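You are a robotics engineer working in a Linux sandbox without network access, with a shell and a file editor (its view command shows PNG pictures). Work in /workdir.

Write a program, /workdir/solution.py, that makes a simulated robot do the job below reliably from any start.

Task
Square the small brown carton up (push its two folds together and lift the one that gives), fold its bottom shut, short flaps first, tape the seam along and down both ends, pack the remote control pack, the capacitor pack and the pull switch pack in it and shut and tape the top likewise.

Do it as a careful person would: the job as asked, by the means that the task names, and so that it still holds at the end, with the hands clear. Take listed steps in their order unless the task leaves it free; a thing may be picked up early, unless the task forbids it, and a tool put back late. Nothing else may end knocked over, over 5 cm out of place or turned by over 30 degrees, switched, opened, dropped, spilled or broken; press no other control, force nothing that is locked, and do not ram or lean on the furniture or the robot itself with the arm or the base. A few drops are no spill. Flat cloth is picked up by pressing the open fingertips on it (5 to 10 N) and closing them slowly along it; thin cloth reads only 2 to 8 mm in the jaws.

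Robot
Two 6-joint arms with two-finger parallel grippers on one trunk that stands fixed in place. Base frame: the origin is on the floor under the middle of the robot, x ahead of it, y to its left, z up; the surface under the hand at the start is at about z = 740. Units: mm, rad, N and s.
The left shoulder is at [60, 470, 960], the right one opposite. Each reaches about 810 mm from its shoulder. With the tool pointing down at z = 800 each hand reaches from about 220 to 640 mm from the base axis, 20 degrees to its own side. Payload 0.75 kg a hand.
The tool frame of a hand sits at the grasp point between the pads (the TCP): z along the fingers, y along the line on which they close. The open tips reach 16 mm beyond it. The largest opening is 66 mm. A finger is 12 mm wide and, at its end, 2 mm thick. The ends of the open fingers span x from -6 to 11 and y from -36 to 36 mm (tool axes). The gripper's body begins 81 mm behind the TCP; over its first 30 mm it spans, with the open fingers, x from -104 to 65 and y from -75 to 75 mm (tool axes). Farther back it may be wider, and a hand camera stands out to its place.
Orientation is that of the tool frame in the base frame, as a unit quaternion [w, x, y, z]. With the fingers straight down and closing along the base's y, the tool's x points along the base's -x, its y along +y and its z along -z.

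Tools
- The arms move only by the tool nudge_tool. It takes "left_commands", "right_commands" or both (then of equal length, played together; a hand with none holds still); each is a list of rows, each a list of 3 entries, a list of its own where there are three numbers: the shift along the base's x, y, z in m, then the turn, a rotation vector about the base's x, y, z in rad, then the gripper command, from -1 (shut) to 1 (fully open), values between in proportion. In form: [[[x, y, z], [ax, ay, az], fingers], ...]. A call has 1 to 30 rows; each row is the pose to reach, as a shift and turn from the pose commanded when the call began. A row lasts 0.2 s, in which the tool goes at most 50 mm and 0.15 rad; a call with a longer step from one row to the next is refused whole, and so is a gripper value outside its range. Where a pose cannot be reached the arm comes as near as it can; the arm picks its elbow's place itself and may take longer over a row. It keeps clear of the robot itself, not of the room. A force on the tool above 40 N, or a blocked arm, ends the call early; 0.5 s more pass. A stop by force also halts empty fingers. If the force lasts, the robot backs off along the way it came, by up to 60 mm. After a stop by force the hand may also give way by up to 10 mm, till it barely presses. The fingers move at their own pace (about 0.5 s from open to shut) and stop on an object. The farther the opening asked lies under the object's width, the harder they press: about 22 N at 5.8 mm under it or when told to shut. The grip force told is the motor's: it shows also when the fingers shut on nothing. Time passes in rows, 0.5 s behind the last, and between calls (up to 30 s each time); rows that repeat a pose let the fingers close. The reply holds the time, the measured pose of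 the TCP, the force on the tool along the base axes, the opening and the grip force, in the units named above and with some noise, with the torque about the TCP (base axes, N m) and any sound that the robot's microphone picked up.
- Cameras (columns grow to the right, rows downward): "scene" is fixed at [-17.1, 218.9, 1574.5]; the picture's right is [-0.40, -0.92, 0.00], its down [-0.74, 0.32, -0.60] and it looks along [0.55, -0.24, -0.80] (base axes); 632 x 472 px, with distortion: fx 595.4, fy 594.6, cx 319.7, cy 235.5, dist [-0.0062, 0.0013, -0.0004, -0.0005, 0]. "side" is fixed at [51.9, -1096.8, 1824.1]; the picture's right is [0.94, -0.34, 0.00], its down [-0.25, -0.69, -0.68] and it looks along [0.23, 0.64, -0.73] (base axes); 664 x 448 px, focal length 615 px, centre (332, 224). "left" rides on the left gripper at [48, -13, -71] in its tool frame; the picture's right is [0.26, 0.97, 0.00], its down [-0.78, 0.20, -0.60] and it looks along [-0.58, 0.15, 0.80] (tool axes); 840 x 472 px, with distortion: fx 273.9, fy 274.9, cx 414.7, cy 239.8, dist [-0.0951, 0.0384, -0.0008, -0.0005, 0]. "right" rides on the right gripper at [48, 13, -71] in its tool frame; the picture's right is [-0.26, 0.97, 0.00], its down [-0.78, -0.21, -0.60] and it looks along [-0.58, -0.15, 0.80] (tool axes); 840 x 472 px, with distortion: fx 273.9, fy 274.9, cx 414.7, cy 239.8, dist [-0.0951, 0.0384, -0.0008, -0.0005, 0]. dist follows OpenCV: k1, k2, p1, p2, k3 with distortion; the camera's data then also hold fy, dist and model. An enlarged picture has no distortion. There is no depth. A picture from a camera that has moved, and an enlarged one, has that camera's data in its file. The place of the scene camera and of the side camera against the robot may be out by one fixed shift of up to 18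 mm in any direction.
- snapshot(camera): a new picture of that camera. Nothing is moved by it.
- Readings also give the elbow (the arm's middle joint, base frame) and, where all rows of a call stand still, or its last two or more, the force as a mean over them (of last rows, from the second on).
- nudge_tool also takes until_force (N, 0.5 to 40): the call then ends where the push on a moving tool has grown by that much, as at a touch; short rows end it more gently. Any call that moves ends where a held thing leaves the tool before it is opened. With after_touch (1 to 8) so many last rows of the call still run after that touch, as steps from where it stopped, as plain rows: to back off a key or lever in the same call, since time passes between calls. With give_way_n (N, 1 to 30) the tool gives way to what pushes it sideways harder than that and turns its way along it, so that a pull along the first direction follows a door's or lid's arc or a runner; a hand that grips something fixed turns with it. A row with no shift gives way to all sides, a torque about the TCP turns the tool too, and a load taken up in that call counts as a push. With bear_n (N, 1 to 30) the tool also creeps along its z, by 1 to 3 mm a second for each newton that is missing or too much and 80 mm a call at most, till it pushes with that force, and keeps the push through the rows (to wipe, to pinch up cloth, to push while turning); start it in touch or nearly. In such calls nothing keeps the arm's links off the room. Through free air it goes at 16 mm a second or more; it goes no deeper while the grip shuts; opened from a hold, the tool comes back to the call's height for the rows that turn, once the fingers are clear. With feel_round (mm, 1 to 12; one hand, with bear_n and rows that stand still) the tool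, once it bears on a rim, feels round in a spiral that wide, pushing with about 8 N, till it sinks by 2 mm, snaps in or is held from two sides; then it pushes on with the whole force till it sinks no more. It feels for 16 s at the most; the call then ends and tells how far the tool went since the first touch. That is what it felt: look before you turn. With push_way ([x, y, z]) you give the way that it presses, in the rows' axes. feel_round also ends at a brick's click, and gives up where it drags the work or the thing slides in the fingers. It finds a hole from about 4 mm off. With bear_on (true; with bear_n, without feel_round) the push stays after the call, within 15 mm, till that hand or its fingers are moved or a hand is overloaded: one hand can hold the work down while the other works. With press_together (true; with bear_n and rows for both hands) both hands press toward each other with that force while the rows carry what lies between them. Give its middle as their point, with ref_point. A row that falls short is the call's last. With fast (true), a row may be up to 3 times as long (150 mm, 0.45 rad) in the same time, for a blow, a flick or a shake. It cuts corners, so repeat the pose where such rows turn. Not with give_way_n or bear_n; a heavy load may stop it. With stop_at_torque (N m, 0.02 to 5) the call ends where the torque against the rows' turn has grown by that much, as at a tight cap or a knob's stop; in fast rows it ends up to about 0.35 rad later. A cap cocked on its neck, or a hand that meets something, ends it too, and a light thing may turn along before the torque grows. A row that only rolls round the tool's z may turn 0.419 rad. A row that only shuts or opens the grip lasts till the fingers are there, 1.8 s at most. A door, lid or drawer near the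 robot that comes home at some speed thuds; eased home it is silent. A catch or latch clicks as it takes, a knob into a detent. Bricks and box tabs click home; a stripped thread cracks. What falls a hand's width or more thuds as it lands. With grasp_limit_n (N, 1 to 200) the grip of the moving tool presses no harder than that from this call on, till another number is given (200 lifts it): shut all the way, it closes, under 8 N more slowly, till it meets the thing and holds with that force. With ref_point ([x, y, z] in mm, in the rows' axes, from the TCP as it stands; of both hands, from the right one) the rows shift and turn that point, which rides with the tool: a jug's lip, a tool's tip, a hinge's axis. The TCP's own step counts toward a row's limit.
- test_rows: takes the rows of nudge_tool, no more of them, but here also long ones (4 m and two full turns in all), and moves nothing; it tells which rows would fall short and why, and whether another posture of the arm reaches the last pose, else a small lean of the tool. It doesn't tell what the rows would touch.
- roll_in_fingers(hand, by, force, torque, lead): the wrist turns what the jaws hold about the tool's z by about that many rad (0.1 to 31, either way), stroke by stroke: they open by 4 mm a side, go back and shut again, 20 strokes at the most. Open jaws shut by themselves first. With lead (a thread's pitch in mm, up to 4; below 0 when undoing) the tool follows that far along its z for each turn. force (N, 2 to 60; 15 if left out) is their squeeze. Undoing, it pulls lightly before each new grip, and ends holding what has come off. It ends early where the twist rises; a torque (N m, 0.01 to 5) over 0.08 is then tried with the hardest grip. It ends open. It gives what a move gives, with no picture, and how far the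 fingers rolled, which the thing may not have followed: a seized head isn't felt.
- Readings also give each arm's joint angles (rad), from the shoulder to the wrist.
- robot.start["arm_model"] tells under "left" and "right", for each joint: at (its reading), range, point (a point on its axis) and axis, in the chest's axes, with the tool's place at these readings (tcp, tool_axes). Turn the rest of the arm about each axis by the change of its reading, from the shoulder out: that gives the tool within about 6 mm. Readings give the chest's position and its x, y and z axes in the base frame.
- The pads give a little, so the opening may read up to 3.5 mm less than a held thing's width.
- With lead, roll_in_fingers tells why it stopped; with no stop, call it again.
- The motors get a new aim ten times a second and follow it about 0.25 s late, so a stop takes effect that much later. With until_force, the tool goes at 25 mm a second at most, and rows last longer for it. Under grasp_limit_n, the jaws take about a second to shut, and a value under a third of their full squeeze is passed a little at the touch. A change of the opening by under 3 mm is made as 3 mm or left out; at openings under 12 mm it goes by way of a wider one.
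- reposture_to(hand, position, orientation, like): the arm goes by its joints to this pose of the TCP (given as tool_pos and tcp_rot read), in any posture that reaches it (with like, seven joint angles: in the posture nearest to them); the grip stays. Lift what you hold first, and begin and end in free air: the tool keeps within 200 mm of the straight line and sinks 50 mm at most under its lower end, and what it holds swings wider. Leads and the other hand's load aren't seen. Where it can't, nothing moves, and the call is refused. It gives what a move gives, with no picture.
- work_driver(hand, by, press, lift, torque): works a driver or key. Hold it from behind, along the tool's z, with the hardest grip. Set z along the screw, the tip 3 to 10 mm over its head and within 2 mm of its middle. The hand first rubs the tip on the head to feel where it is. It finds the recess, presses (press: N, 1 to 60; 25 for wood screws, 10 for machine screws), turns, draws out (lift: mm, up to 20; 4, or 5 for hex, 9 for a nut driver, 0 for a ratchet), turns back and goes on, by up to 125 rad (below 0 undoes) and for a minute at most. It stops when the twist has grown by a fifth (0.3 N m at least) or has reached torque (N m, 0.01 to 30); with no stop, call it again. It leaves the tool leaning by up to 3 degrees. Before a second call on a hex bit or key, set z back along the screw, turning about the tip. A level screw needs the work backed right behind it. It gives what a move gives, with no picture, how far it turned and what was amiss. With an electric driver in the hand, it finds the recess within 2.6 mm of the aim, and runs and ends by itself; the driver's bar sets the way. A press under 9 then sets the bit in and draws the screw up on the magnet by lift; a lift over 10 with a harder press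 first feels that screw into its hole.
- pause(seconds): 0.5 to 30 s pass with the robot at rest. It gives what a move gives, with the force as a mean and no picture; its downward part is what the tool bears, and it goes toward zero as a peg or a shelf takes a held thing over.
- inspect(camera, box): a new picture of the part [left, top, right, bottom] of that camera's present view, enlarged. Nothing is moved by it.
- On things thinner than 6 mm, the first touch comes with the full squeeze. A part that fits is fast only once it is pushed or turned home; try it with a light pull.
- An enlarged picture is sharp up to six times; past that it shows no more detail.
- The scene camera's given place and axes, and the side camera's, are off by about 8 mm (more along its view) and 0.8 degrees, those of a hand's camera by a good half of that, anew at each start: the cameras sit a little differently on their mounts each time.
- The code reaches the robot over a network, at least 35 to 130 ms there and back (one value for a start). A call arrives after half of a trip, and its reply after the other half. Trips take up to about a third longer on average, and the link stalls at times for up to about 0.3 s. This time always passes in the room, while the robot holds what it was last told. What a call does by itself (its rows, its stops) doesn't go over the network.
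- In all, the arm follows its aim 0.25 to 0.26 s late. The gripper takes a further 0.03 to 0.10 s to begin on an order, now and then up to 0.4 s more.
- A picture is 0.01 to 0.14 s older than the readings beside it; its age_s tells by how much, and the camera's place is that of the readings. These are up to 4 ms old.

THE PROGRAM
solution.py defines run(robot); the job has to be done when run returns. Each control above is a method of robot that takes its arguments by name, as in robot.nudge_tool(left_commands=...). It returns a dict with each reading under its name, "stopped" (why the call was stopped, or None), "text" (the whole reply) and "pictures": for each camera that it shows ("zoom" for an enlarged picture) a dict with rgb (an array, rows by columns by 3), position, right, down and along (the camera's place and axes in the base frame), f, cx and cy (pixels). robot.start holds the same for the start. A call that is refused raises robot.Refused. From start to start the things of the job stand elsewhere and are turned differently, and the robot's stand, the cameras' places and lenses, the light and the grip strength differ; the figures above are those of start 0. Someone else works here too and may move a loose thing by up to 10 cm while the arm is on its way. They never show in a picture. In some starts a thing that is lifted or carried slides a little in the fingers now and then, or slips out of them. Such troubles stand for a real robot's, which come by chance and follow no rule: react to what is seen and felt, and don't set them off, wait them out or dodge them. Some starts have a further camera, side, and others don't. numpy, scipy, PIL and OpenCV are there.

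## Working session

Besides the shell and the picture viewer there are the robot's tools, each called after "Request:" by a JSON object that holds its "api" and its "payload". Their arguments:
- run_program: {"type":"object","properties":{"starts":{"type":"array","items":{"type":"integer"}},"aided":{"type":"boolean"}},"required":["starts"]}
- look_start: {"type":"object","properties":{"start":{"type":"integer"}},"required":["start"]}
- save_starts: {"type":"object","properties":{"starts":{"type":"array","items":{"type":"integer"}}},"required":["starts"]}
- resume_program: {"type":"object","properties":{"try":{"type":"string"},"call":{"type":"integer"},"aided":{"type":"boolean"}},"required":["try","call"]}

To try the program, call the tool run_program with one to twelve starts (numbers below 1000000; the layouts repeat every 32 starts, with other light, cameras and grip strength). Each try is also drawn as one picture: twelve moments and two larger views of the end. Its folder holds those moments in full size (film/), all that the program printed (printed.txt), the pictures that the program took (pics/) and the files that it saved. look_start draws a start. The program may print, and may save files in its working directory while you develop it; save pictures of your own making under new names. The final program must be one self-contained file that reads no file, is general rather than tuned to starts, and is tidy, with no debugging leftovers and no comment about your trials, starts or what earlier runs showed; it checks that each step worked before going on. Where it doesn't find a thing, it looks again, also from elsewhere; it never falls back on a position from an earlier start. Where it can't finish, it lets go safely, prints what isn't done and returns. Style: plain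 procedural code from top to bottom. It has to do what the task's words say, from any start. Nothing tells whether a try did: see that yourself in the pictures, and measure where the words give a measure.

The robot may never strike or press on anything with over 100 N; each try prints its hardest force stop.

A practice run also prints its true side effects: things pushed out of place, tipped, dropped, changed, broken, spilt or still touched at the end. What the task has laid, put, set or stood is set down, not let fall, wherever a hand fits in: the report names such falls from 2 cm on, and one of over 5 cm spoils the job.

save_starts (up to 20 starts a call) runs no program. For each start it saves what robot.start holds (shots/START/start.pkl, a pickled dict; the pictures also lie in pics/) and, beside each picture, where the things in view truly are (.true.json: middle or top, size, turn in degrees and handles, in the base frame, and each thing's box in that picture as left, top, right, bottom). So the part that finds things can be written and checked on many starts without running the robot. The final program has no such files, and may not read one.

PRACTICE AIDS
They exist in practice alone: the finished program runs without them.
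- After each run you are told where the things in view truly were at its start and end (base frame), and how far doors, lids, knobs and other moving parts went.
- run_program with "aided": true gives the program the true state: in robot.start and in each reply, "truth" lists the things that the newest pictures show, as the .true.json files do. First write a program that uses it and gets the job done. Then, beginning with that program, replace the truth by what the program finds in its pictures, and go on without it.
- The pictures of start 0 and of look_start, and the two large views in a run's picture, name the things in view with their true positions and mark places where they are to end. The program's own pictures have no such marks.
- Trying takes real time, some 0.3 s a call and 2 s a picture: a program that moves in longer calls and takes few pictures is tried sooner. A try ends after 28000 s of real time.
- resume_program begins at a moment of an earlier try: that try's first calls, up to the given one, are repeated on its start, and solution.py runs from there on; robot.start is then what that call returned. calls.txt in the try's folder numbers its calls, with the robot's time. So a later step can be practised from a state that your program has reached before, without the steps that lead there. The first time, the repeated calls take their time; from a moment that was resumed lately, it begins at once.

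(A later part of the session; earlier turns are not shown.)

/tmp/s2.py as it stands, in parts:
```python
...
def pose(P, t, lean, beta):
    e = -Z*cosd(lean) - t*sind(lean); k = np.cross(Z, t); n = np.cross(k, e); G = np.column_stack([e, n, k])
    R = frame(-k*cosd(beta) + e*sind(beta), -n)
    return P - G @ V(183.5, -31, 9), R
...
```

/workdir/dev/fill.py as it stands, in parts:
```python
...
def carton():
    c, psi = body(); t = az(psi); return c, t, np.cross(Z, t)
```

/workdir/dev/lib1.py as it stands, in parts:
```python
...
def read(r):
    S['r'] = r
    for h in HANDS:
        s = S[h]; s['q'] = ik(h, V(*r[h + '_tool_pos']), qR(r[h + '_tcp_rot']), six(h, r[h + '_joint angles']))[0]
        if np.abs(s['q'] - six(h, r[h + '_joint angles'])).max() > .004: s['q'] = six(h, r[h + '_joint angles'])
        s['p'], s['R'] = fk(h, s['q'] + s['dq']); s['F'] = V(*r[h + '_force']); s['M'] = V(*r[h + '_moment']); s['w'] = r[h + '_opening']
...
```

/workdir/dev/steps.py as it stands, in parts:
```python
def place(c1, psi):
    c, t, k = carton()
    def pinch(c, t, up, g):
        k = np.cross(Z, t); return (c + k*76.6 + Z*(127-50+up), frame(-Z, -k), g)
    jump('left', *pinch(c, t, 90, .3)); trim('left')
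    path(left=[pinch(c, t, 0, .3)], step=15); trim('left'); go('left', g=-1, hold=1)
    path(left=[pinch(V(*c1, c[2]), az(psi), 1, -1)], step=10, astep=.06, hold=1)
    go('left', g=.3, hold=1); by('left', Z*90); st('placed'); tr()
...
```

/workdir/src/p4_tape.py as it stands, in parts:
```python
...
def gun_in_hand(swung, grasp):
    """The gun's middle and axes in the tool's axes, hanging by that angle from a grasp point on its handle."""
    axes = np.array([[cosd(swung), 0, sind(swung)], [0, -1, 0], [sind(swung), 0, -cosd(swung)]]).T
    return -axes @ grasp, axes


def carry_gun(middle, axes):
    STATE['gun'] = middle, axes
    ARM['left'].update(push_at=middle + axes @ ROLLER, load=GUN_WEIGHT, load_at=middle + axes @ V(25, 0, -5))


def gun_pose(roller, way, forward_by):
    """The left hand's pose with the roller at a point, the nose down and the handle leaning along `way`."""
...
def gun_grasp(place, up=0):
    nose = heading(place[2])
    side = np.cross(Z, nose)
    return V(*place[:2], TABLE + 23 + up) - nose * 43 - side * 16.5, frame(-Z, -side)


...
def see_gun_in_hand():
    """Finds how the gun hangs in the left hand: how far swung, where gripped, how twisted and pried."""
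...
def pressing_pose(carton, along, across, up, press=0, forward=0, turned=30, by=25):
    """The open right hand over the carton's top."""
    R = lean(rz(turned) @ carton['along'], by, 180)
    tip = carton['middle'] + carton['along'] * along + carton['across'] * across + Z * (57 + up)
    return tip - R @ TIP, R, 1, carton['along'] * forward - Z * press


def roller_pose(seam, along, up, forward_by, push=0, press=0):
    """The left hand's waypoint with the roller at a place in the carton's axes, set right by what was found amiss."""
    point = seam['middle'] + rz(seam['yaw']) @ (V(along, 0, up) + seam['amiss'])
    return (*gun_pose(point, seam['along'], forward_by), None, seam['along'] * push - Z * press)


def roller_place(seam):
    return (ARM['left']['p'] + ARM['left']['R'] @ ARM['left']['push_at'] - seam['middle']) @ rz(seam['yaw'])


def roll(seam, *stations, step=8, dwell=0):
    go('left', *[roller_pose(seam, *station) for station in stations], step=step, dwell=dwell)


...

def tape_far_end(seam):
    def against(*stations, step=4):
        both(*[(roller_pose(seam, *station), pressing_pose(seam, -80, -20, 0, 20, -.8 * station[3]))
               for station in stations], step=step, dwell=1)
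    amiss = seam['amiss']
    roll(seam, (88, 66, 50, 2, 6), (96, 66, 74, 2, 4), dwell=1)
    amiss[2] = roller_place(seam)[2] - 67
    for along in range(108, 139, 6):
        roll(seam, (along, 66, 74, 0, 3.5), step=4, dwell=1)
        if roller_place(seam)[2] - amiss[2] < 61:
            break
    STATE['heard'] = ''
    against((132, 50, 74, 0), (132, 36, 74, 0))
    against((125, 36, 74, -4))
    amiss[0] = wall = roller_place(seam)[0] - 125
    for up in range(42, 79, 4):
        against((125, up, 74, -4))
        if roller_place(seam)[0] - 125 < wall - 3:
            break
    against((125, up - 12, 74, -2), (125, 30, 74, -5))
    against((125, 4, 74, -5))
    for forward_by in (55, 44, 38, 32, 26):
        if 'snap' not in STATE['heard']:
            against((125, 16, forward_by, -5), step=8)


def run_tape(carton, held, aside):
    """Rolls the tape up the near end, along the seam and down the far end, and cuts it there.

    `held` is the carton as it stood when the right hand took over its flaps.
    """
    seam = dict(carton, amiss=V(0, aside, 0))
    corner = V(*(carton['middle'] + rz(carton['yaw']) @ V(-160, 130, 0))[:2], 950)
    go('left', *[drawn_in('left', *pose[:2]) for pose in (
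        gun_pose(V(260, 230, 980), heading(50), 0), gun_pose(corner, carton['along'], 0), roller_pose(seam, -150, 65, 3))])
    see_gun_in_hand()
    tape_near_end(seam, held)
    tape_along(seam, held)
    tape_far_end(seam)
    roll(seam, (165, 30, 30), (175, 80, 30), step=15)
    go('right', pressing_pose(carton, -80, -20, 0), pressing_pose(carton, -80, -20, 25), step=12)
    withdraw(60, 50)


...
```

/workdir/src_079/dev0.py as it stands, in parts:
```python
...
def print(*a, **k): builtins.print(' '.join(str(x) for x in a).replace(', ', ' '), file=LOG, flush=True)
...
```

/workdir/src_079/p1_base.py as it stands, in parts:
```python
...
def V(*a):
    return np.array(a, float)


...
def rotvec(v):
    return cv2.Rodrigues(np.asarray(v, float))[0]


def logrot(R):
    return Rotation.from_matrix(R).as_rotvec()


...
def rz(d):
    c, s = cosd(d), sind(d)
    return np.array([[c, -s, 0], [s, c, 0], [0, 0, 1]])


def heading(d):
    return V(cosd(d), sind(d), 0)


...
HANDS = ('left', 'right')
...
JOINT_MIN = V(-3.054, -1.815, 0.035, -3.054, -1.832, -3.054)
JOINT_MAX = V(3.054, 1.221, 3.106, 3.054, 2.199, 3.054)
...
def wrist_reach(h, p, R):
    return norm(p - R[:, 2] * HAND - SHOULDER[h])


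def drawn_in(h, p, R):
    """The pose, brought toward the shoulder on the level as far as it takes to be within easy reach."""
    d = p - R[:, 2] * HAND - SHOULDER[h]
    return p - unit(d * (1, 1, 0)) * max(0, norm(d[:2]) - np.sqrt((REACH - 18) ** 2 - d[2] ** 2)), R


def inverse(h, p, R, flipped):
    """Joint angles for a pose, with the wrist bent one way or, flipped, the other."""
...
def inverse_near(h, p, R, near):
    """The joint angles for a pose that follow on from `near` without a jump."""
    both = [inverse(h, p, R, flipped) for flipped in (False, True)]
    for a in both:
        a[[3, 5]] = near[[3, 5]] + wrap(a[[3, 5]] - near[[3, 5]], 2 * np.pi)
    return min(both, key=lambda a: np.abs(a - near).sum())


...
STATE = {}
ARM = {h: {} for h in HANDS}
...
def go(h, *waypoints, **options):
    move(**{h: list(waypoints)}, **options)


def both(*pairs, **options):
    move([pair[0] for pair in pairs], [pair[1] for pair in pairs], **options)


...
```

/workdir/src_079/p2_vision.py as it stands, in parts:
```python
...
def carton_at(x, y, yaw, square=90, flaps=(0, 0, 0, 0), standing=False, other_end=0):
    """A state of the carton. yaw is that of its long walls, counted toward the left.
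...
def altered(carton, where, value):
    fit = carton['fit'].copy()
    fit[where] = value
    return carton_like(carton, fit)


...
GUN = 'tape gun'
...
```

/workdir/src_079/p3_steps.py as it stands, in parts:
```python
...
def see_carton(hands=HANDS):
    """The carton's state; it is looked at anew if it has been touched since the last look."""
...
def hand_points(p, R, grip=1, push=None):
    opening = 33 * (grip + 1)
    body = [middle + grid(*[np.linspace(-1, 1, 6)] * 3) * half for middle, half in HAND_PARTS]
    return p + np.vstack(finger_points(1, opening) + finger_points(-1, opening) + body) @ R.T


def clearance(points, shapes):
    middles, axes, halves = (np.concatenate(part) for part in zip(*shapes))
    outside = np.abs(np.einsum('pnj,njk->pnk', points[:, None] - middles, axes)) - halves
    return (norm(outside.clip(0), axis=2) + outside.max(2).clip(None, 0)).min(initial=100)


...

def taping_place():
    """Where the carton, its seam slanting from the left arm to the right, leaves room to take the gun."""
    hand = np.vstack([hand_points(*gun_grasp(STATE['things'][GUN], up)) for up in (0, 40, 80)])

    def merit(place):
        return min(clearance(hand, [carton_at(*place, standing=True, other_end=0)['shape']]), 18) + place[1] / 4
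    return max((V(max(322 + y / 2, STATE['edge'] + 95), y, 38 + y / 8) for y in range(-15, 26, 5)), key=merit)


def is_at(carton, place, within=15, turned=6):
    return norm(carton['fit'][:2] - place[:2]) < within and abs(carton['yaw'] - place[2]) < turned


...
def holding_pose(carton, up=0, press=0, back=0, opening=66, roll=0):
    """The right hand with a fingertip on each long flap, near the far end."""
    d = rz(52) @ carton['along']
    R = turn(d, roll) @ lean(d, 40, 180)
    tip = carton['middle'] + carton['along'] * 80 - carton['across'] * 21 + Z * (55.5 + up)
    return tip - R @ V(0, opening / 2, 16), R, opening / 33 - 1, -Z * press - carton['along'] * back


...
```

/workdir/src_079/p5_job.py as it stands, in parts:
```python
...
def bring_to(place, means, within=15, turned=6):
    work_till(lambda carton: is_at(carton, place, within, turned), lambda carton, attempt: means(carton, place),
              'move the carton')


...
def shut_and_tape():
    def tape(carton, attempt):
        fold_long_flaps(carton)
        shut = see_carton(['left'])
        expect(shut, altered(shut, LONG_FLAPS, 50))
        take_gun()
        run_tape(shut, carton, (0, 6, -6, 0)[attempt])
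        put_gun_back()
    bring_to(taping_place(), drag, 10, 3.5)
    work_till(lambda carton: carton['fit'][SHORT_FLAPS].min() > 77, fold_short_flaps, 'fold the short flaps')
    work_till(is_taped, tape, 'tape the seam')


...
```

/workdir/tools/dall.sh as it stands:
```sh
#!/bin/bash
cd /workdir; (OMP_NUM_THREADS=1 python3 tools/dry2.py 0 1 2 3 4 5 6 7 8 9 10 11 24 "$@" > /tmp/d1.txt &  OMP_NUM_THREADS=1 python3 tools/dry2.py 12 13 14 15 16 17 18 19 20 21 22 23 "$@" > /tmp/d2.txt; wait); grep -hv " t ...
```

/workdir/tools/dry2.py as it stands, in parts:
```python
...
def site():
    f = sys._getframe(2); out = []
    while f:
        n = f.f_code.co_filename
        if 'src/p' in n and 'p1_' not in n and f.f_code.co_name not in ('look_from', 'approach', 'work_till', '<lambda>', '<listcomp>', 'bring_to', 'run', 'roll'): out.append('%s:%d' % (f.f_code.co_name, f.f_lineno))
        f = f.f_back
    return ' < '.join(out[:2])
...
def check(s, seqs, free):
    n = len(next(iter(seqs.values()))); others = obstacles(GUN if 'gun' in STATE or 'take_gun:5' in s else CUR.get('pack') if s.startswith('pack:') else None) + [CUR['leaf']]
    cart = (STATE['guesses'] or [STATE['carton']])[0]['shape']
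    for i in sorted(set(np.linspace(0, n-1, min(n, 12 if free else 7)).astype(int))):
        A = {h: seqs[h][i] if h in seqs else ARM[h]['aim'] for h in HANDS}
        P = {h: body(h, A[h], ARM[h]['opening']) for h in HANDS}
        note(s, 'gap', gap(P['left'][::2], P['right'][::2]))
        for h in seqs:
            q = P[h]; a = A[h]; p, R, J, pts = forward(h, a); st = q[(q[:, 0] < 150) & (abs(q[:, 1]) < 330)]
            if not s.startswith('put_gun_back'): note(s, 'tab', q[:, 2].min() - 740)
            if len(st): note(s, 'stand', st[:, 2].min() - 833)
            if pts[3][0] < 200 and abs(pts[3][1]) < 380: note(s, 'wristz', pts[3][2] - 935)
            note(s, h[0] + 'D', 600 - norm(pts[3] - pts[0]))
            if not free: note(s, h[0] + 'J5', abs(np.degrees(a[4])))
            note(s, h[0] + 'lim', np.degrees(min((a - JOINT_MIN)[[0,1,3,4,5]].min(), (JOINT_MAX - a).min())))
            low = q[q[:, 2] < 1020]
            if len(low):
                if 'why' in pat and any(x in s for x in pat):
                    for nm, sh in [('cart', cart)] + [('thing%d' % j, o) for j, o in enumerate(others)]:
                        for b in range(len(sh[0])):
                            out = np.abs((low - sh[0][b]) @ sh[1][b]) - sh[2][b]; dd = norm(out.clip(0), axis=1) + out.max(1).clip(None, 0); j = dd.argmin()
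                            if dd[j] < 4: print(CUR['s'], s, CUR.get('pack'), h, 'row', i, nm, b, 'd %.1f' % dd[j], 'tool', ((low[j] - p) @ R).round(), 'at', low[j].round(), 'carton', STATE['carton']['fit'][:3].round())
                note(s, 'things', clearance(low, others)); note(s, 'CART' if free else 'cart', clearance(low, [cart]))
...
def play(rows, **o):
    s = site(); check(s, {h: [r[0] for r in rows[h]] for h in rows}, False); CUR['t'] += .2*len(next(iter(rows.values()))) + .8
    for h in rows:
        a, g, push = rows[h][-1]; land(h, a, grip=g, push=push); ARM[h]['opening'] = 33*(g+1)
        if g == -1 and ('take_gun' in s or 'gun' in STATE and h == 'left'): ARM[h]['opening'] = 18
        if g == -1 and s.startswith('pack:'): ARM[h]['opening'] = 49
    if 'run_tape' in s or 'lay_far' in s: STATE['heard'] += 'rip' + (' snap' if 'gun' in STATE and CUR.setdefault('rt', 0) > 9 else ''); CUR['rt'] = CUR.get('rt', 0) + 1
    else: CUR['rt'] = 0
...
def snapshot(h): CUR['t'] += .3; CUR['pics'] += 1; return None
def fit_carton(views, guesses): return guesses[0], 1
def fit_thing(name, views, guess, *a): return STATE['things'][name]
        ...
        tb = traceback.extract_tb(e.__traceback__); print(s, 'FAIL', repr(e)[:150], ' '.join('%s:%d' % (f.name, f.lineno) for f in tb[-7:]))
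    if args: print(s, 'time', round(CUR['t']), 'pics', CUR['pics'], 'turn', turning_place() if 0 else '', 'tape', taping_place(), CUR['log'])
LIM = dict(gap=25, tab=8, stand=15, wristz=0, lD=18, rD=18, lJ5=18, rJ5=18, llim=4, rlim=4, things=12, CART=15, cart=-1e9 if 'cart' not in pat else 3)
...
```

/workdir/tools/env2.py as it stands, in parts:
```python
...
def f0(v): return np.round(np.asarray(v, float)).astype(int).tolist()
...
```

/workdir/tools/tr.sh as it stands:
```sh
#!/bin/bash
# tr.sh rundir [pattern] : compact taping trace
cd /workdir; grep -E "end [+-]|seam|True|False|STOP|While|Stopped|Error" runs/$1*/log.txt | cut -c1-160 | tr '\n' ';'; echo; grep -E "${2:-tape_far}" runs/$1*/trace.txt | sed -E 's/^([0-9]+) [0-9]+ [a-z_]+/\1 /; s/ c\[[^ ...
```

Request:
{"api": "resume_program", "payload": {"try": "079_start23", "call": 156, "aided": true}}

```text
start 23: the program ran to its end; ended at 414 s after 43 calls; force stops 0; side effects: none; picture: runs/081_start23/film.png
truly, at the start (base frame, mm): small brown carton middle [420.0, 36.0, 742.0], turned -103.0 degrees; remote control pack middle [575.0, -154.0, 755.0], turned -91.0 degrees; small brown carton inside top [377.0, 46.0, 818.0], turned -103.0 degrees; capacitor pack middle [573.0, -318.0, 759.0], turned -89.0 degrees; pull switch pack middle [469.0, -361.0, 757.0], turned -107.0 degrees; small brown carton left bottom flap middle [346.0, 90.0, 748.0], turned to 0.0 degrees (shut 90.0, open 0.0); small brown carton front bottom flap middle [334.0, 56.0, 742.0], turned to 0.0 degrees (shut 90.0, open 0.0); small brown carton left wall middle [429.0, 70.0, 748.0], turned to 2.0 degrees (shut 90.0, open 0.0); small brown carton back bottom flap middle [299.0, -89.0, 751.0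], turned to 0.0 degrees (shut 90.0, open 0.0); small brown carton left top flap middle [511.0, 50.0, 748.0], turned to 0.0 degrees (shut 90.0, open 0.0); red tape gun middle [435.0, 244.0, 769.0], turned -2.0 degrees; small brown carton front top flap middle [507.0, 15.0, 742.0], turned to 0.0 degrees (shut 90.0, open 0.0); small brown carton back wall middle [386.0, -110.0, 751.0], turned to 178.0 degrees (shut 90.0, open 0.0); small brown carton right wall middle [378.0, -144.0, 744.0], turned to 2.0 degrees (shut 90.0, open 0.0); small brown carton right bottom flap middle [295.0, -125.0, 744.0], turned to -0.0 degrees (shut 90.0, open 0.0); small brown carton right top flap middle [460.0, -164.0, 744.0], turned to -0.0 degrees (shut 90.0, open 0.0)
truly, at the end (base frame, mm): small brown carton middle [269.0, 59.0, 866.0], turned -142.0 degrees; remote control pack middle [575.0, -154.0, 755.0], turned -91.0 degrees; small brown carton inside top [317.0, -1.0, 911.0], turned -142.0 degrees; capacitor pack middle [573.0, -318.0, 759.0], turned -89.0 degrees; pull switch pack middle [469.0, -361.0, 757.0], turned -107.0 degrees; small brown carton right bottom flap middle [259.0, -47.0, 913.0], turned to 90.1 degrees (shut 90.0, open 0.0); small brown carton left wall middle [405.0, 68.0, 866.0], turned to 89.8 degrees (shut 90.0, open 0.0); small brown carton left bottom flap middle [375.0, 45.0, 913.0], turned to 90.1 degrees (shut 90.0, open 0.0); small brown carton right wall middle [229.0, -71.0, 866.0], turned to 89.8 degrees (shut 90.0, open 0.0); small brown carton back bottom flap middle [341.0, -32.0, 917.0], turned to 90.3 degrees (shut 90.0, open 0.0); small brown carton back wall middle [364.0, -61.0, 866.0], turned to 90.2 degrees (shut 90.0, open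 0.0); red tape gun middle [434.0, 243.0, 769.0], turned -2.0 degrees; small brown carton front bottom flap middle [293.0, 29.0, 917.0], turned to 90.3 degrees (shut 90.0, open 0.0); small brown carton left top flap middle [405.0, 68.0, 782.0], turned to 0.0 degrees (shut 90.0, open 0.0); small brown carton right top flap middle [229.0, -70.0, 782.0], turned to -0.0 degrees (shut 90.0, open 0.0); small brown carton back top flap middle [364.0, -61.0, 778.0], turned to 0.4 degrees (shut 90.0, open 0.0)
truly, parts that move: small brown carton left bottom flap turns from 90 (shut) to 0 (open) degrees: 0 at the start, 0 to 90.5 on the way, 90.1 at the end; small brown carton front bottom flap turns from 90 (shut) to 0 (open) degrees: 0 at the start, 0 to 90.3 on the way, 90.3 at the end; small brown carton left wall turns from 90 (shut) to 0 (open) degrees: 2 at the start, 2 to 89.8 on the way, 89.8 at the end; small brown carton back bottom flap turns from 90 (shut) to 0 (open) degrees: 0 at the start, 0 to 90.4 on the way, 90.3 at the end; small brown carton left top flap turns from 90 (shut) to 0 (open) degrees: 0 at the start, 0 to 0 on the way, 0 at the end; small brown carton front top flap turns from 90 (shut) to 0 (open) degrees: 0 at the start, -2.7 to 0.5 on the way, 0.5 at the end; small brown carton back wall turns from 90 (shut) to 0 (open) degrees: 178 at the start, 90.2 to 178 on the way, 90.2 at the end; small brown carton right wall turns from 90 (shut) to 0 (open) degrees: 2 at the start, 2 to 89.8 on the way, 89.8 at the end
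```

```bash
cd /workdir; tools/tr.sh 081 "tape_|run_tape"
```

```text
    seam 11;    end + #######.......;    end - ############..;True;
157 +7 F[-1 11 -9] w22 rol[-141 5 68] b46 pry-0.3 mod[-146 -1 66] aim[269 212 34]
159 +6 F[-1 -2 -2] w22 rol[-142 7 9] b46 pry-0.2 mod[-146 -2 7] aim[-150 -5 65]
160 +7 F[0 1 -2] w22 rol[-142 4 6] b47 pry-0.3 mod[-146 -2 3] aim[-146 -2 4]
161 +10 F[-1 -15 -1] w23 rol[-130 11 -4] b46 pry-6.1 mod[-115 2 -3] aim[-144 -1 4]
162 +12 F[-5 8 -10] w23 rol[-131 11 48] b46 pry-7.6 mod[-111 0 49] aim[-125 0 4] rip
163 +14 F[-2 12 -10] w22 rol[-92 6 83] b46 pry-0.7 mod[-95 -4 83] aim[-115 0 50]
164 +2 F[0 -9 8] w22 rol[-72 5 67] b46 pry-0.3 mod[-76 -4 68] aim[-114 0 82] rip
165 +3 rol[-72 9 67] b45 pry-0.5 mod[-76 -4 67] aim[-84 -1 66]
166 +4 F[-3 1 4] w22 rol[58 6 68] b45 pry-3.9 mod[64 -3 65] aim[-84 -4 66] rip rip rip rip
167 +4 F[-6 4 0] w22 rol[78 6 68] b45 pry-4.2 mod[85 -2 64] aim[60 -2 65] rip
168 +5 rol[81 5 67] b45 pry-3.3 mod[85 -3 65] aim[76 -2 66]
169 +5 F[-8 1 -2] w22 rol[106 6 69] b45 pry-5.0 mod[108 -3 59] aim[76 -2 66] rip
170 +8 F[-9 2 0] w22 rol[107 5 70] b45 pry-5.3 mod[109 -3 59] aim[97 -2 66]
171 +8 F[-9 2 -4] w22 rol[127 5 42] b46 pry-0.3 mod[122 -1 46] aim[109 -2 58]
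172 +12 F[2 1 -2] w22 rol[139 4 24] b45 pry-0.3 mod[135 -3 28] aim[115 -2 58]
173 +13 F[13 -1 -7] w22 rol[126 6 19] b45 pry0.7 mod[121 -3 25] aim[133 -2 28] rip
174 +16 F[14 -1 -7] w22 rol[127 7 18] b44 pry2.9 mod[119 -3 31] aim[126 -2 28]
175 +16 F[3 2 -8] w22 rol[126 8 19] b44 pry2.9 mod[118 -1 33] aim[121 -2 34]
176 +16 F[4 0 -8] w22 rol[127 16 23] b41 pry3.8 mod[115 -2 40] aim[121 -2 38]
177 +19 F[3 2 -2] w22 rol[128 18 7] b40 pry4.6 mod[114 -3 25] aim[121 -2 42]
178 +20 F[2 2 0] w22 rol[129 20 -21] b39 pry5.2 mod[114 -3 -1] aim[121 -2 22]
179 +23 F[12 -2 -5] w23 rol[126 22 -7] b39 pry5.1 mod[106 -2 7] aim[121 -2 -4]
180 +23 F[11 -2 -4] w23 rol[129 23 -3] b39 pry5.1 mod[106 -2 7] aim[121 -2 8] snap
181 +13 F[-8 3 -7] w23 rol[197 20 68] b39 pry5.6 mod[171 -2 73] aim[120 -2 8]
182 +14 rol[195 19 68] b39 pry5.0 mod[171 -2 74] aim[169 -2 72]
183 +15 F[-1 1 -7] w23 rol[229 60 124] b39 pry5.1 mod[203 38 129] aim[169 -2 72]
```

```bash
cd /workdir; ls runs | tail -22 | tr '\n' ' '; tools/tr.sh 075 "run_tape" | tail -32
```

```text
071_start6 072_start0 073_start0 074_start0 075_start0 076_start0 077_start0 077_start15 077_start17 077_start19 077_start2 077_start23 077_start25 077_start6 078_start23 079_start0 079_start17 079_start2 079_start23 079_start25 080_start23 081_start23     seam 11;    end + ..............;    end - ############..;False;
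166 +11 F[0 9 -9] w22 rol[-147 3 80] b46
168 +14 F[0 -13 -3] w22 rol[-141 4 2] b46
169 +15 F[1 -10 -2] w22 rol[-141 5 6] b46
170 +19 F[-2 -9 -5] w23 rol[-130 5 3] b46 rip
171 +21 F[-5 4 -5] w23 rol[-127 2 56] b46 rip
172 +27 F[0 10 -9] w22 rol[-107 -3 89] b46
173 +28 F[2 -7 5] w22 rol[-70 5 67] b46 rip
174 +29 rol[-68 5 67] b46
175 +30 F[-5 3 -1] w22 rol[84 2 68] b46 rip rip rip rip rip
176 +30 F[-5 3 -1] w22 rol[89 2 68] b46 rip
177 +31 rol[91 1 68] b46
178 +33 F[-8 2 -6] w22 rol[129 9 46] b46
179 +34 F[-6 2 -4] w22 rol[125 14 50] b46
180 +34 F[3 2 -3] w23 rol[125 18 45] b43
181 +34 F[2 2 -2] w23 rol[126 20 40] b42
182 +34 F[2 2 -2] w23 rol[126 20 8] b42
183 +34 F[-7 2 -5] w23 rol[126 -8 8] b42
184 +34 F[4 0 -8] w23 rol[126 -3 17] b41
185 +34 F[4 0 -7] w23 rol[126 -3 31] b41
186 +34 F[7 0 -6] w23 rol[126 -3 42] b41
187 +34 F[2 3 -2] w23 rol[127 -2 22] b41
188 +34 F[3 2 -1] w23 rol[127 -2 6] b41
189 +34 F[12 -2 -6] w23 rol[128 -2 5] b41 snap
190 +35 F[-7 2 -7] w23 rol[195 12 78] b41
191 +36 rol[195 14 78] b41
192 +37 F[-5 1 -9] w23 rol[232 53 132] b41
```

```bash
cd /workdir; grep -h "^    gun" runs/079_*/log.txt | awk 'NR%2==0' | tr -s ' ' | tr '\n' ';'; echo; for r in runs/079_*; do echo $r; grep run_tape $r/trace.txt | grep -E "run_tape\+4[34] " | sed -E 's/.*rol(\[[^]]*\]) (b[0-9]+).*/\1\2/' | tr '\n' ' '; echo; done; cat tools/evalg.py
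```

```text
 gun 47 [-49 -17 -11] off [1 4 7]; gun 48 [-52 -17 -12] off [1 7 0]; gun 46 [-51 -17 -16] off [0 1 4]; gun 48 [-51 -17 -14] off [0 2 3]; gun 48 [-55 -17 -13] off [2 3 -7]; gun 48 [-54 -17 -13] off [3 4 -6]; gun 50 [-57 -17 -7] off [3 5 2]; gun 50 [-56 -17 -8] off [2 6 0]; gun 48 [-54 -17 -13] off [2 4 -8]; gun 48 [-55 -17 -12] off [4 5 -9]; gun 48 [-54 -17 -13] off [3 4 -9]; gun 48 [-51 -17 -14] off [4 -1 1]; gun 49 [-50 -17 -13] off [4 -1 -4]; gun 48 [-48 -17 -13] off [3 1 5];
runs/079_start0

runs/079_start17
[-71 -5 66]b48 [73 -3 68]b47 [86 -3 68]b47 [-75 -3 66]b48 [69 -4 67]b47 [83 -4 68]b47 
runs/079_start2
[-79 -5 66]b46 [60 -4 68]b46 [77 -4 68]b45 
runs/079_start23
[-75 5 66]b46 [59 2 69]b46 [81 2 68]b46 [-74 6 67]b46 [56 10 68]b45 [76 9 68]b45 [-73 -9 66]b50 [68 -9 67]b49 [72 -9 68]b50 [-74 6 66]b49 [42 0 67]b49 [61 2 68]b49 [-78 8 66]b46 [38 15 68]b44 [55 16 68]b44 [-74 7 67]b45 [51 30 70]b38 [68 37 70]b36 [-70 15 67]b44 [53 43 71]b35 [72 55 72]b32 
runs/079_start25
[-77 -4 67]b47 [75 0 68]b47 [85 -1 68]b48 [-82 2 67]b48 [68 4 67]b48 [79 5 68]b48 [-83 -8 66]b48 [64 -7 68]b48 [79 -6 67]b48 
exec(open('/workdir/tools/env2.py').read())
def gunpics(pats):
    for a in pats:
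        for r in sorted(glob.glob(f'runs/{a}*')):
            run = os.path.basename(r)
            try: P = runpics(run)
            except Exception as e: continue
            for p in P:
                if p['tag'] == 'gun' and 'file' in p and 'left' in p['file']: yield run, p
def load(p):
    STATE.update(p['state']); v = loadview(p); DEV.update(T=p['T'], gauge=p['gauge'] if p['gauge'] is not None else O)
    return v, (true_gun() if 'red tape gun' in p['seen'] else None)
if __name__ == '__main__':
    exec(os.environ.get('P',''))
    _refine = refine
    def refine(*a, **k):
        r = _refine(*a, **k); DEV.setdefault('fits', []).append(r); return r
    E = []; ims = []
    for run, p in gunpics([a for a in sys.argv[1:] if a[0] == '0']):
        v, t = load(p); DEV['fits'] = []; snapshot = lambda h: v
        try: see_gun_in_hand(); ok = True
        except RuntimeError: ok = False
        x, met, ed = max(DEV['fits'], key=lambda f: f[1]); m, g = STATE['gun']
        if t is None: continue
        off = (m + g @ ROLLER - t[0] - t[1] @ ROLLER) @ g
        if ok: E.append(np.r_[off, p['step'] == 'run_tape', met])
        if 'v' in sys.argv or not ok or abs(off[2]) > 11: print(run, p['n'], p['step'][:4], 'met %.2f' % met, f1(x), 'off', f0(off), '|', gun_words(*t))
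    E = np.array(E)
    for k in (0, 1): print(k, (E[:, 3] == k).sum(), 'mean', E[E[:, 3] == k, :3].mean(0), 'sd', E[E[:, 3] == k, :3].std(0), 'met', np.percentile(E[E[:, 3] == k, 4], (0, 10, 50)))
```

```bash
cd /workdir; python3 - <<'E'
s=open('src/p4_tape.py').read()
a=s.index('def tape_far_end('); b=s.index('def run_tape(')
new='''def tape_far_end(seam):
    """Rolls on till the roller drops over the edge, then down the far end, and tips the blade onto the tape.

    The gun lies nearly level for it, so that the wall does not pry it out of the fingers.
    """
    def against(*stations, step=4):
        seam['amiss'][0] = roller_place(seam)[0] - 125
        both(*[(roller_pose(seam, 125, up, forward_by, -push), pressing_pose(seam, -80, -20, 0, 20, .8 * push))
               for up, forward_by, push in stations], step=step, dwell=1)
    seam['amiss'][1] -= 2
    roll(seam, (88, 66, 50, 2, 6), (96, 64, 77, 2, 3.5), dwell=1)
    top = roller_place(seam)[2]
    for along in range(108, 139, 6):
        roll(seam, (along, top, 77, 0, 3), step=4, dwell=1)
        if roller_place(seam)[2] < top - 5:
            break
    against((45, 77, 2))
    against((42, 77, 3.5))
    against((6, 77, 3.5))
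    STATE['heard'] = ''
    for forward_by in (55, 44, 38, 32, 26):
        if 'snap' not in STATE['heard']:
            against((16, forward_by, 5), step=8)


'''
open('src/p4_tape.py','w').write(s[:a]+new+s[b:])
E
cat > /tmp/path.py <<'E'
exec(open('/workdir/tools/env2.py').read())
for h in HANDS: ARM[h].update(offset=np.zeros(6))
carry_gun(*gun_in_hand(48, V(-51, -17, -12.5)))
def show(ws):
    a = inverse('left', *ws[0], False); out=[]
    for (p0,R0),(p1,R1) in zip(ws, ws[1:]):
        for u in np.linspace(0,1,5)[1:]:
            p,R = p0+(p1-p0)*u, rotvec(logrot(R1@R0.T)*u)@R0; a = inverse_near('left',p,R,a)
            out.append('%s D%.0f J%s' % (f0(p+R@ARM['left']['push_at']), wrist_reach('left',p,R), f0(np.degrees(a[3:]))))
    print('\n'.join(out)); print()
for x,y,yaw,other in ((322,0,38,0),(345,0,40,90)):
    c=dict(carton_at(x,y,yaw,standing=True,other_end=other),amiss=O); t=c['along']
    corner = V(*(c['middle'] + rz(c['yaw']) @ V(-160, 130, 0))[:2], 950)
    w0=gun_pose(V(400,330,900),Y,0)
    if other==0: show([w0]+[drawn_in('left', *pose[:2]) for pose in (gun_pose(V(260, 230, 980), heading(50), 0), gun_pose(corner, t, 0), roller_pose(c, -150, 65, 3))])
    show([w0]+[drawn_in('left', *pose[:2]) for pose in (gun_pose(V(300, 200, c['middle'][2]+95), heading(55), 0), roller_pose(c, -110, 95, 3), roller_pose(c, -150, 65, 3))])
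E
python3 /tmp/path.py
```

```text
[365, 306, 920] D389 J[27, 56, -42]
[330, 282, 940] D392 J[23, 58, -36]
[295, 256, 960] D400 J[20, 62, -31]
[260, 230, 980] D413 J[18, 65, -27]
[224, 174, 972] D427 J[24, 65, -37]
[188, 117, 965] D448 J[28, 65, -44]
[152, 61, 958] D477 J[30, 66, -48]
[116, 4, 950] D511 J[30, 68, -49]
[138, -20, 945] D524 J[28, 66, -45]
[160, -44, 940] D538 J[25, 65, -41]
[182, -68, 936] D553 J[23, 65, -38]
[204, -92, 931] D571 J[20, 66, -34]

[375, 299, 915] D395 J[28, 55, -44]
[350, 267, 930] D402 J[25, 57, -40]
[325, 234, 946] D412 J[23, 58, -35]
[300, 200, 961] D426 J[20, 60, -31]
[284, 133, 961] D456 J[21, 60, -33]
[268, 66, 961] D491 J[21, 61, -34]
[252, -1, 961] D529 J[19, 63, -32]
[235, -68, 961] D572 J[17, 68, -28]
[227, -74, 953] D571 J[17, 68, -30]
[220, -80, 946] D571 J[18, 67, -31]
[212, -86, 938] D571 J[19, 66, -33]
[204, -92, 931] D571 J[20, 66, -34]

[375, 299, 897] D382 J[29, 52, -47]
[350, 267, 894] D374 J[28, 50, -44]
[325, 234, 890] D370 J[26, 49, -41]
[300, 200, 887] D370 J[24, 47, -37]
[290, 132, 887] D407 J[25, 47, -40]
[281, 65, 887] D448 J[24, 48, -40]
[271, -3, 887] D493 J[22, 50, -37]
[261, -71, 887] D541 J[19, 54, -33]
[253, -77, 880] D541 J[20, 54, -35]
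[245, -84, 872] D541 J[21, 53, -36]
[238, -90, 865] D542 J[22, 53, -38]
[230, -96, 857] D543 J[22, 53, -39]
```

```bash
cd /workdir; ls runs/079_start23/film | head -20; ls shots/23 shots/2; grep run_tape runs/079_start23/trace.txt | awk '$1>586 && $1<600' | cut -c1-170
```

```text
00_0s.png
01_55s.png
02_99s.png
03_163s.png
04_264s.png
05_417s.png
06_572s.png
07_784s.png
08_967s.png
09_1197s.png
10_1401s.png
11_1657s.png
shots/2:
pics
start.pkl

shots/23:
pics
start.pkl
588 1202 run_tape+25 l[183 -105 1055] F[0 8 -7] w22 c[316 1 35 90 90 90 90 90] z792 rol[-142 0 68] b50
590 1204 run_tape+28 l[178 -114 1014] F[0 -5 11] w22 c[316 1 35 90 90 90 90 90] z792 rol[-142 2 29] b45
591 1205 run_tape+29 l[176 -112 1013] F[1 -2 15] w22 c[316 1 35 90 90 90 90 90] z792 rol[-144 -2 27] b46
592 1206 run_tape+32 l[194 -99 1013] F[-3 -8 11] w24 r[370 18 858] F[6 5 15] w66 c[316 1 35 90 90 90 90 90] z792 rol[-145 1 26] b47
593 1209 run_tape+34 l[199 -93 1030] F[-4 3 -7] w24 r[369 18 858] F[7 5 16] w66 c[316 1 35 90 90 90 90 90] z792 rol[-129 13 45] b47 rip
594 1211 run_tape+40 l[203 -92 1060] F[0 4 -7] w22 r[369 18 858] F[-2 -5 13] w66 c[316 1 35 90 90 90 90 90] z792 rol[-100 4 77] b50
595 1214 run_tape+42 l[236 -65 1053] F[0 -7 10] w22 c[316 1 35 90 90 90 90 90] z792 rol[-73 4 66] b49 rip
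596 1216 run_tape+43 r[445 -62 948] F[5 4 -1] w66 c[316 1 35 90 90 90 90 90] z792 rol[-74 6 66] b49
597 1223 run_tape+44 l[415 60 1041] F[-5 3 4] w23 c[316 1 35 90 90 90 90 90] z792 rol[42 0 67] b49 rip rip rip rip
598 1225 run_tape+44 l[440 79 1035] F[-6 3 3] w23 c[316 1 35 90 90 90 90 90] z792 rol[61 2 68] b49 rip
```

View /workdir/runs/079_start23/film/09_1197s.png

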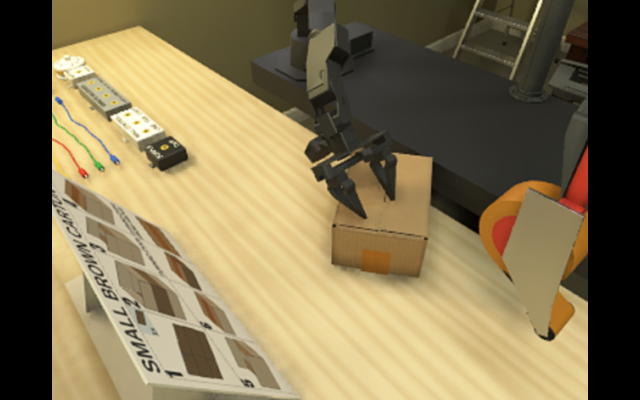

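```bash
cd /workdir; ls shots/23/pics shots/2/pics; for s in shots/*; do ls $s/pics | grep -c "side.png" | tr '\n' ' '; echo -n "$(basename $s); "; done
```

```text
shots/2/pics:
000_left.json
000_left.png
000_left.true.json
000_right.json
000_right.png
000_right.true.json
000_scene.json
000_scene.png
000_scene.true.json
000_side.json
000_side.png
000_side.true.json

shots/23/pics:
000_left.json
000_left.png
000_left.true.json
000_right.json
000_right.png
000_right.true.json
000_scene.json
000_scene.png
000_scene.true.json
000_side.json
000_side.png
000_side.true.json
1 0; 1 1; 1 10; 1 11; 1 12; 1 13; 1 14; 1 15; 1 16; 1 17; 1 18; 1 19; 1 2; 1 20; 1 21; 1 22; 1 23; 1 24; 1 25; 1 26; 1 27; 1 28; 1 29; 1 3; 1 30; 1 31; 1 4; 1 5; 1 6; 1 7; 1 8; 1 9; 
```

```bash
cd /workdir; tail -12 runs/079_start2/log.txt | cut -c1-200; tail -4 runs/079_start2/trace.txt | cut -c1-200; python3 -c "
from PIL import Image
im=Image.open('runs/079_start2/film.png'); print(im.size); w,h=im.size; im.crop((0,int(h*.58),w,h)).resize((1100,int(1100*h*.42/w))).save('view/e.png')"
```

```text
While trying to tape the seam: the tape gun is not to be seen
30 back_off call 492 t 903
    carton [309 -13 37 90 37 86 37 86] m0.94
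31 fold_long_flaps call 502 t 912
    carton [310 -16 37 91 89 90 88 90] m0.84
32 take_gun call 515 t 938
While trying to tape the seam: the tape gun is not to be seen
33 back_off call 527 t 949
    carton [309 -22 35 90 37 86 37 86] m0.93
Stopped: could not tape the seam. Not done: shut and tape its top.
34 back_off call 537 t 959
END call 545 t 968 real 1163
540 962 back_off+20 l[331 261 1043] F[1 0 -1] w66 c[310 -21 35 91 36 87 38 87] z792
541 964 back_off+21 l[331 301 1060] F[0 -1 -3] w66 c[310 -21 35 91 36 87 38 87] z792
542 965 back_off+20 r[323 -269 1044] F[-2 0 0] w66 c[310 -21 35 91 36 87 38 87] z792
543 966 back_off+21 r[323 -310 1061] F[1 1 -4] w66 c[310 -21 35 91 36 87 38 87] z792
(1280, 1000)
```

View /workdir/view/e.png

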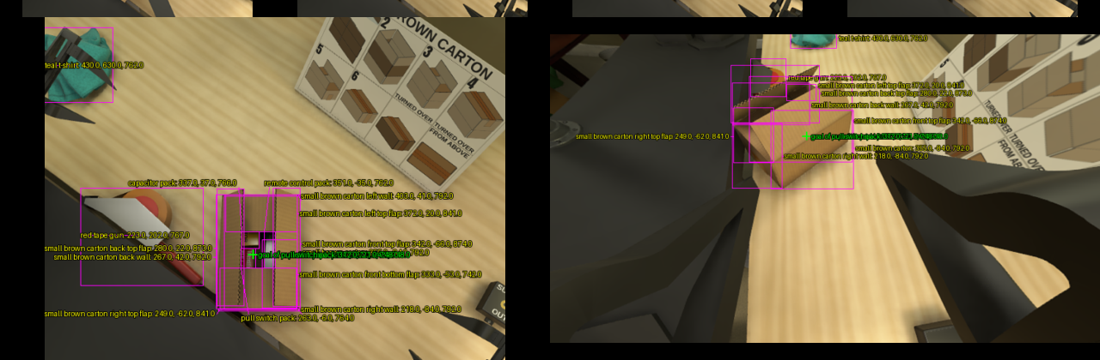

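```bash
cd /workdir
python3 - <<'E'
s=open('src/p3_steps.py').read()
a=s.index('def taping_place('); b=s.index('def is_at(')
new='''def taping_place(carton):
    """Where the carton, its seam slanting from the left arm to the right, leaves room to take the gun.

    Once it stands on its taped bottom it is so low that the gun's nose must also keep off the robot's stand.
    """
    def merit(place):
        return min(clearance(hand, [carton_at(*place, 90, (45, 90, 45, 90), *carton['kind'])['shape']]), 18) + place[1] / 4
    hand = np.vstack([hand_points(*gun_grasp(STATE['things'][GUN], up)) for up in (0, 40, 80)])
    x, yaw = (354, 42) if carton['kind'][1] else (326, 38)
    return max((V(max(x + y / 3, STATE['edge'] + 95), y, yaw + y / 8) for y in range(-30, 26, 5)), key=merit)


'''
open('src/p3_steps.py','w').write(s[:a]+new+s[b:])
s=open('src/p5_job.py').read()
s=s.replace("bring_to(taping_place(), drag, 10, 3.5)","bring_to(taping_place(see_carton()), drag, 10, 3.5)").replace("(0, 6, -6, 0)[attempt]","(0, -6, 6, -3)[attempt]")
open('src/p5_job.py','w').write(s)
s=open('src/p4_tape.py').read()
a=s.index("    corner = V(*(carton['middle'] + rz(carton['yaw'])"); b=s.index("    see_gun_in_hand()\n    tape_near_end")
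s=s[:a]+"""    way = gun_pose(V(320, 220, carton['middle'][2] + 100), heading(55), 0), roller_pose(seam, -110, 100, 3)
    go('left', *[drawn_in('left', *pose[:2]) for pose in (*way, roller_pose(seam, -150, 65, 3))])
"""+s[b:]
open('src/p4_tape.py','w').write(s)
d=open('tools/dry2.py').read()
d=d.replace("(q[:, 0] < 150)","(q[:, 0] < 174)").replace("if 'run_tape' in s or 'lay_far' in s:","if 'tape_' in s or 'against' in s:").replace("'run', 'roll')","'run', 'roll', 'against')").replace("'tape', taping_place(),","'tape', CUR.get('tp'),")
d=d.replace("def fit_carton(views, guesses): return guesses[0], 1","""DX = V(*eval(os.environ.get('DX', '0,0,0')))
def fit_carton(views, guesses):
    g = guesses[0]
    if CUR.pop('dragged', 0) and g['yaw'] < 60: g = altered(g, slice(3), g['fit'][:3] + DX)
    return g, 1
_drag = drag
def drag(c, place):
    _drag(c, place); CUR['dragged'] = 1
    if place[2] < 60: CUR['log'] += ' T%s' % place.round().astype(int)""")
d=d.replace("(' snap' if 'gun' in STATE and CUR.setdefault('rt', 0) > 9 else '')","(' snap' if 'gun' in STATE and CUR.setdefault('rt', 0) > 17 else '')")
open('tools/dry2.py','w').write(d)
E
time tools/dall.sh tape_ run_tape take_gun fold_ drag put_gun; grep -h " time " /tmp/d1.txt /tmp/d2.txt | sed -E 's/ time.*tape None//; s/\[[0-9 -]*\][0-9.-]+[lr][0-9/-]+//g' | tr -s ' ' | tr '\n' ';'
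```

```text
fold_long_flaps:386 < tape:65                rD 12@0
take_gun:71 < tape:68                        tab 7@0 things 10@0
take_gun:73 < tape:68                        tab 7@0 things 10@0
run_tape:192 < tape:69                       gap 20@0
tape_along:154 < run_tape:195                gap 23@0

fold_long_flaps:386 < tape:65                rD 12@12
take_gun:71 < tape:68                        tab 7@12 things 10@21
take_gun:73 < tape:68                        tab 7@12 things 10@21
run_tape:192 < tape:69                       gap 20@12
tape_along:154 < run_tape:195                gap 23@12
0 T[334 25 41] T[362 25 45];1 T[334 25 41] T[362 25 45];2 T[328 5 39] T[357 10 43];3 T[334 25 41] T[362 25 45];4 T[334 25 41] T[362 25 45];5 T[334 25 41] T[362 25 45];6 T[334 25 41] T[362 25 45];7 T[334 25 41] T[362 25 45];8 T[334 25 41] T[362 25 45];9 T[334 25 41] T[362 25 45];10 T[334 25 41] T[362 25 45];11 T[334 25 41] T[362 25 45];24 T[334 25 41] T[362 25 45];12 T[334 25 41] T[362 25 45];13 T[329 10 39] T[357 10 43];14 T[334 25 41] T[362 25 45];15 T[328 5 39] T[357 10 43];16 T[334 25 41] T[362 25 45];17 T[334 25 41] T[362 25 45];18 T[334 25 41] T[362 25 45];19 T[334 25 41] T[362 25 45];20 T[334 25 41] T[362 25 45];21 T[334 25 41] T[362 25 45];22 T[334 25 41] T[362 25 45];23 T[326 0 38] T[354 0 42];
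real	5m45.881s
user	9m45.692s
sys	0m0.399s
```

```bash
cd /workdir; sed -i 's/way = gun_pose(V(320, 220, carton\[.middle.\]\[2\] + 100), heading(55), 0), roller_pose(seam, -110, 100, 3)/way = gun_pose(V(295, 200, carton["middle"][2] + 100), heading(55), 0), roller_pose(seam, -130, 100, 3)/' src/p4_tape.py; sed -i "s/carton\[\"middle\"\]/carton['middle']/" src/p4_tape.py; export OMP_NUM_THREADS=1; (for d in "5,8,3.4" "5,8,-3.4"; do echo "DX $d"; DX=$d python3 tools/dry2.py 0 tape_ run_tape take_gun fold_ drag put_gun | grep -v " time "; done > /tmp/a.txt) & for d in "-9,-4,-3.4" "-9,4,3.4"; do echo "DX $d"; DX=$d python3 tools/dry2.py 23 tape_ run_tape take_gun fold_ drag put_gun | grep -v " time "; done > /tmp/b.txt; wait; cat /tmp/a.txt /tmp/b.txt | grep -v take_gun:7
```

```text
DX 5,8,3.4
While trying to tape the seam: the right arm cannot reach [440.  69. 861.]
Stopped: the right arm cannot reach [440.  69. 861.]. Not done: shut and tape its top.
0 FAIL RuntimeError('the right arm cannot reach [440.  69. 861.]') work_till:41 work_till:37 tape:65 fold_long_flaps:386 go:300 move:295 plan_rows:278
fold_long_flaps:381 < tape:65                rD 13@0
fold_long_flaps:385 < tape:65                rD 12@0
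fold_long_flaps:386 < tape:65                rD 13@0
tape_along:154 < run_tape:195                gap 23@0
DX 5,8,-3.4
fold_long_flaps:386 < tape:65                rD 12@0
tape_along:154 < run_tape:195                gap 23@0
tape_along:156 < run_tape:195                rlim 3@0
tape_far_end:176 < run_tape:196              rlim 4@0
tape_far_end:177 < run_tape:196              rlim 4@0
tape_far_end:178 < run_tape:196              llim 3@0 rlim 4@0
tape_far_end:182 < run_tape:196              rlim 4@0
run_tape:198 < tape:69                       rlim 3@0
DX -9,-4,-3.4
While trying to tape the seam: the right arm cannot reach [265. -78. 965.]
Stopped: the right arm cannot reach [265. -78. 965.]. Not done: shut and tape its bottom, turn it over, pack the three packs, shut and tape its top.
23 FAIL RuntimeError('the right arm cannot reach [265. -78. 965.]') work_till:37 tape:69 run_tape:195 tape_along:156 go:300 move:295 plan_rows:278
fold_short_flaps:327 < shut_and_tape:72      lD 18@23
tape_along:154 < run_tape:195                gap 23@23
DX -9,4,3.4
tape_near_end:144 < run_tape:194             lD 18@23
tape_along:154 < run_tape:195                gap 23@23
```

```bash
cd /workdir; cat > /tmp/m.py <<'E'
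exec(open('/workdir/tools/env2.py').read())
carry_gun(*gun_in_hand(48, V(-51, -17, -12.5)))
def info(h, pose):
    a = inverse(h, pose[0], pose[1], False); m = np.degrees(np.minimum(a - JOINT_MIN, JOINT_MAX - a)); m[2]=99
    return '%3.0f/J%d:%3.0f' % (598 - wrist_reach(h, *pose[:2]), m.argmin() + 1, m.min())
for other in (0, 90):
  for x, y, yaw in ((316,-4,35),(326,0,38),(334,25,41),(340,30,45),(344,-4,38),(354,0,42),(357,10,42),(362,16,45),(354,-15,42),(360,-10,45)):
    if (x > 342) != (other == 90): continue
    c = dict(carton_at(x, y, yaw, standing=True, other_end=other), amiss=O)
    print(other, x, y, yaw, 'hold', info('right', holding_pose(c, 2, 9, 0, 0, 12)), info('right', holding_pose(c)), 'press', info('right', pressing_pose(c, -80, -20, 25)), info('right', pressing_pose(c, -80, -20, 25, turned=40)), 'way', info('right', pressing_pose(c, 80, -120, 90, turned=25, by=42)), info('right', pressing_pose(c, -70, -120, 60, by=30)),
      'near', info('left', roller_pose(c, -145, 4, 0)), info('left', roller_pose(c, -125, 82, 0)), 'far', info('left', roller_pose(c, 125, 6, 77)), info('left', roller_pose(c, 125, 60, 77)), np.degrees(inverse('left', *roller_pose(c, 125, 6, 77)[:2], False)).round())
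E
python3 /tmp/m.py
```

```text
0 316 -4 35 hold  77/J2: 35 118/J2: 44 press 194/J6: -2 192/J6: 14 way 118/J6: 23 216/J6: 21 near  60/J2: 46  27/J2: 46 far  32/J2: 14  27/J2: 18 [-12.  56.  53. -81.  87.  28.]
0 326 0 38 hold  60/J2: 32 104/J2: 41 press 187/J6:  5 183/J6: 21 way 101/J6: 28 201/J6: 28 near  52/J2: 44  21/J2: 43 far  44/J2: 17  40/J2: 21 [-10.  53.  59. -81.  85.  31.]
0 334 25 41 hold  29/J2: 24  75/J2: 35 press 163/J6:  9 159/J6: 25 way  72/J6: 28 174/J6: 31 near  64/J2: 47  32/J2: 47 far  61/J2: 21  57/J2: 25 [ -6.  49.  67. -81.  86.  35.]
0 340 30 45 hold  11/J2: 18  61/J2: 32 press 155/J6: 17 150/J6: 32 way  53/J6: 32 156/J6: 37 near  54/J2: 44  24/J2: 44 far  85/J2: 25  80/J2: 30 [ -4.  45.  76. -83.  84.  39.]
90 344 -4 38 hold  62/J2: 24 109/J2: 33 press 208/J6: 11 204/J6: 30 way 117/J6: 38 225/J6: 39 near  76/J2: 41  53/J2: 45 far  23/J2:  4  26/J2: 10 [-10.  66.  48. -82.  85.  33.]
90 354 0 42 hold  41/J2: 19  92/J2: 30 press 199/J6: 21 193/J6: 38 way  95/J2: 41 204/J6: 46 near  64/J2: 38  43/J2: 42 far  43/J2:  9  46/J2: 15 [ -8.  61.  59. -83.  83.  38.]
90 357 10 42 hold  32/J2: 17  82/J2: 28 press 189/J6: 20 183/J6: 37 way  87/J2: 39 195/J6: 45 near  73/J2: 40  51/J2: 44 far  42/J2:  9  44/J2: 15 [ -7.  61.  58. -83.  84.  38.]
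90 362 16 45 hold  16/J2: 12  69/J2: 26 press 180/J6: 26 173/J6: 42 way  70/J2: 36 179/J6: 49 near  67/J2: 39  46/J2: 43 far  59/J2: 12  62/J2: 19 [ -5.  58.  66. -84.  82.  42.]
90 354 -15 42 hold  51/J2: 22 103/J2: 32 press 210/J6: 24 204/J6: 41 way 104/J2: 43 212/J6: 49 near  50/J2: 35  30/J2: 38 far  41/J2:  8  44/J2: 15 [-10.  62.  58. -84.  81.  37.]
90 360 -10 45 hold  35/J2: 18  89/J2: 30 press 201/J6: 30 194/J6: 46 way  87/J2: 39 195/J6: 53 near  43/J2: 33  24/J2: 36 far  58/J2: 12  61/J2: 18 [ -8.  58.  65. -85.  80.  41.]
```

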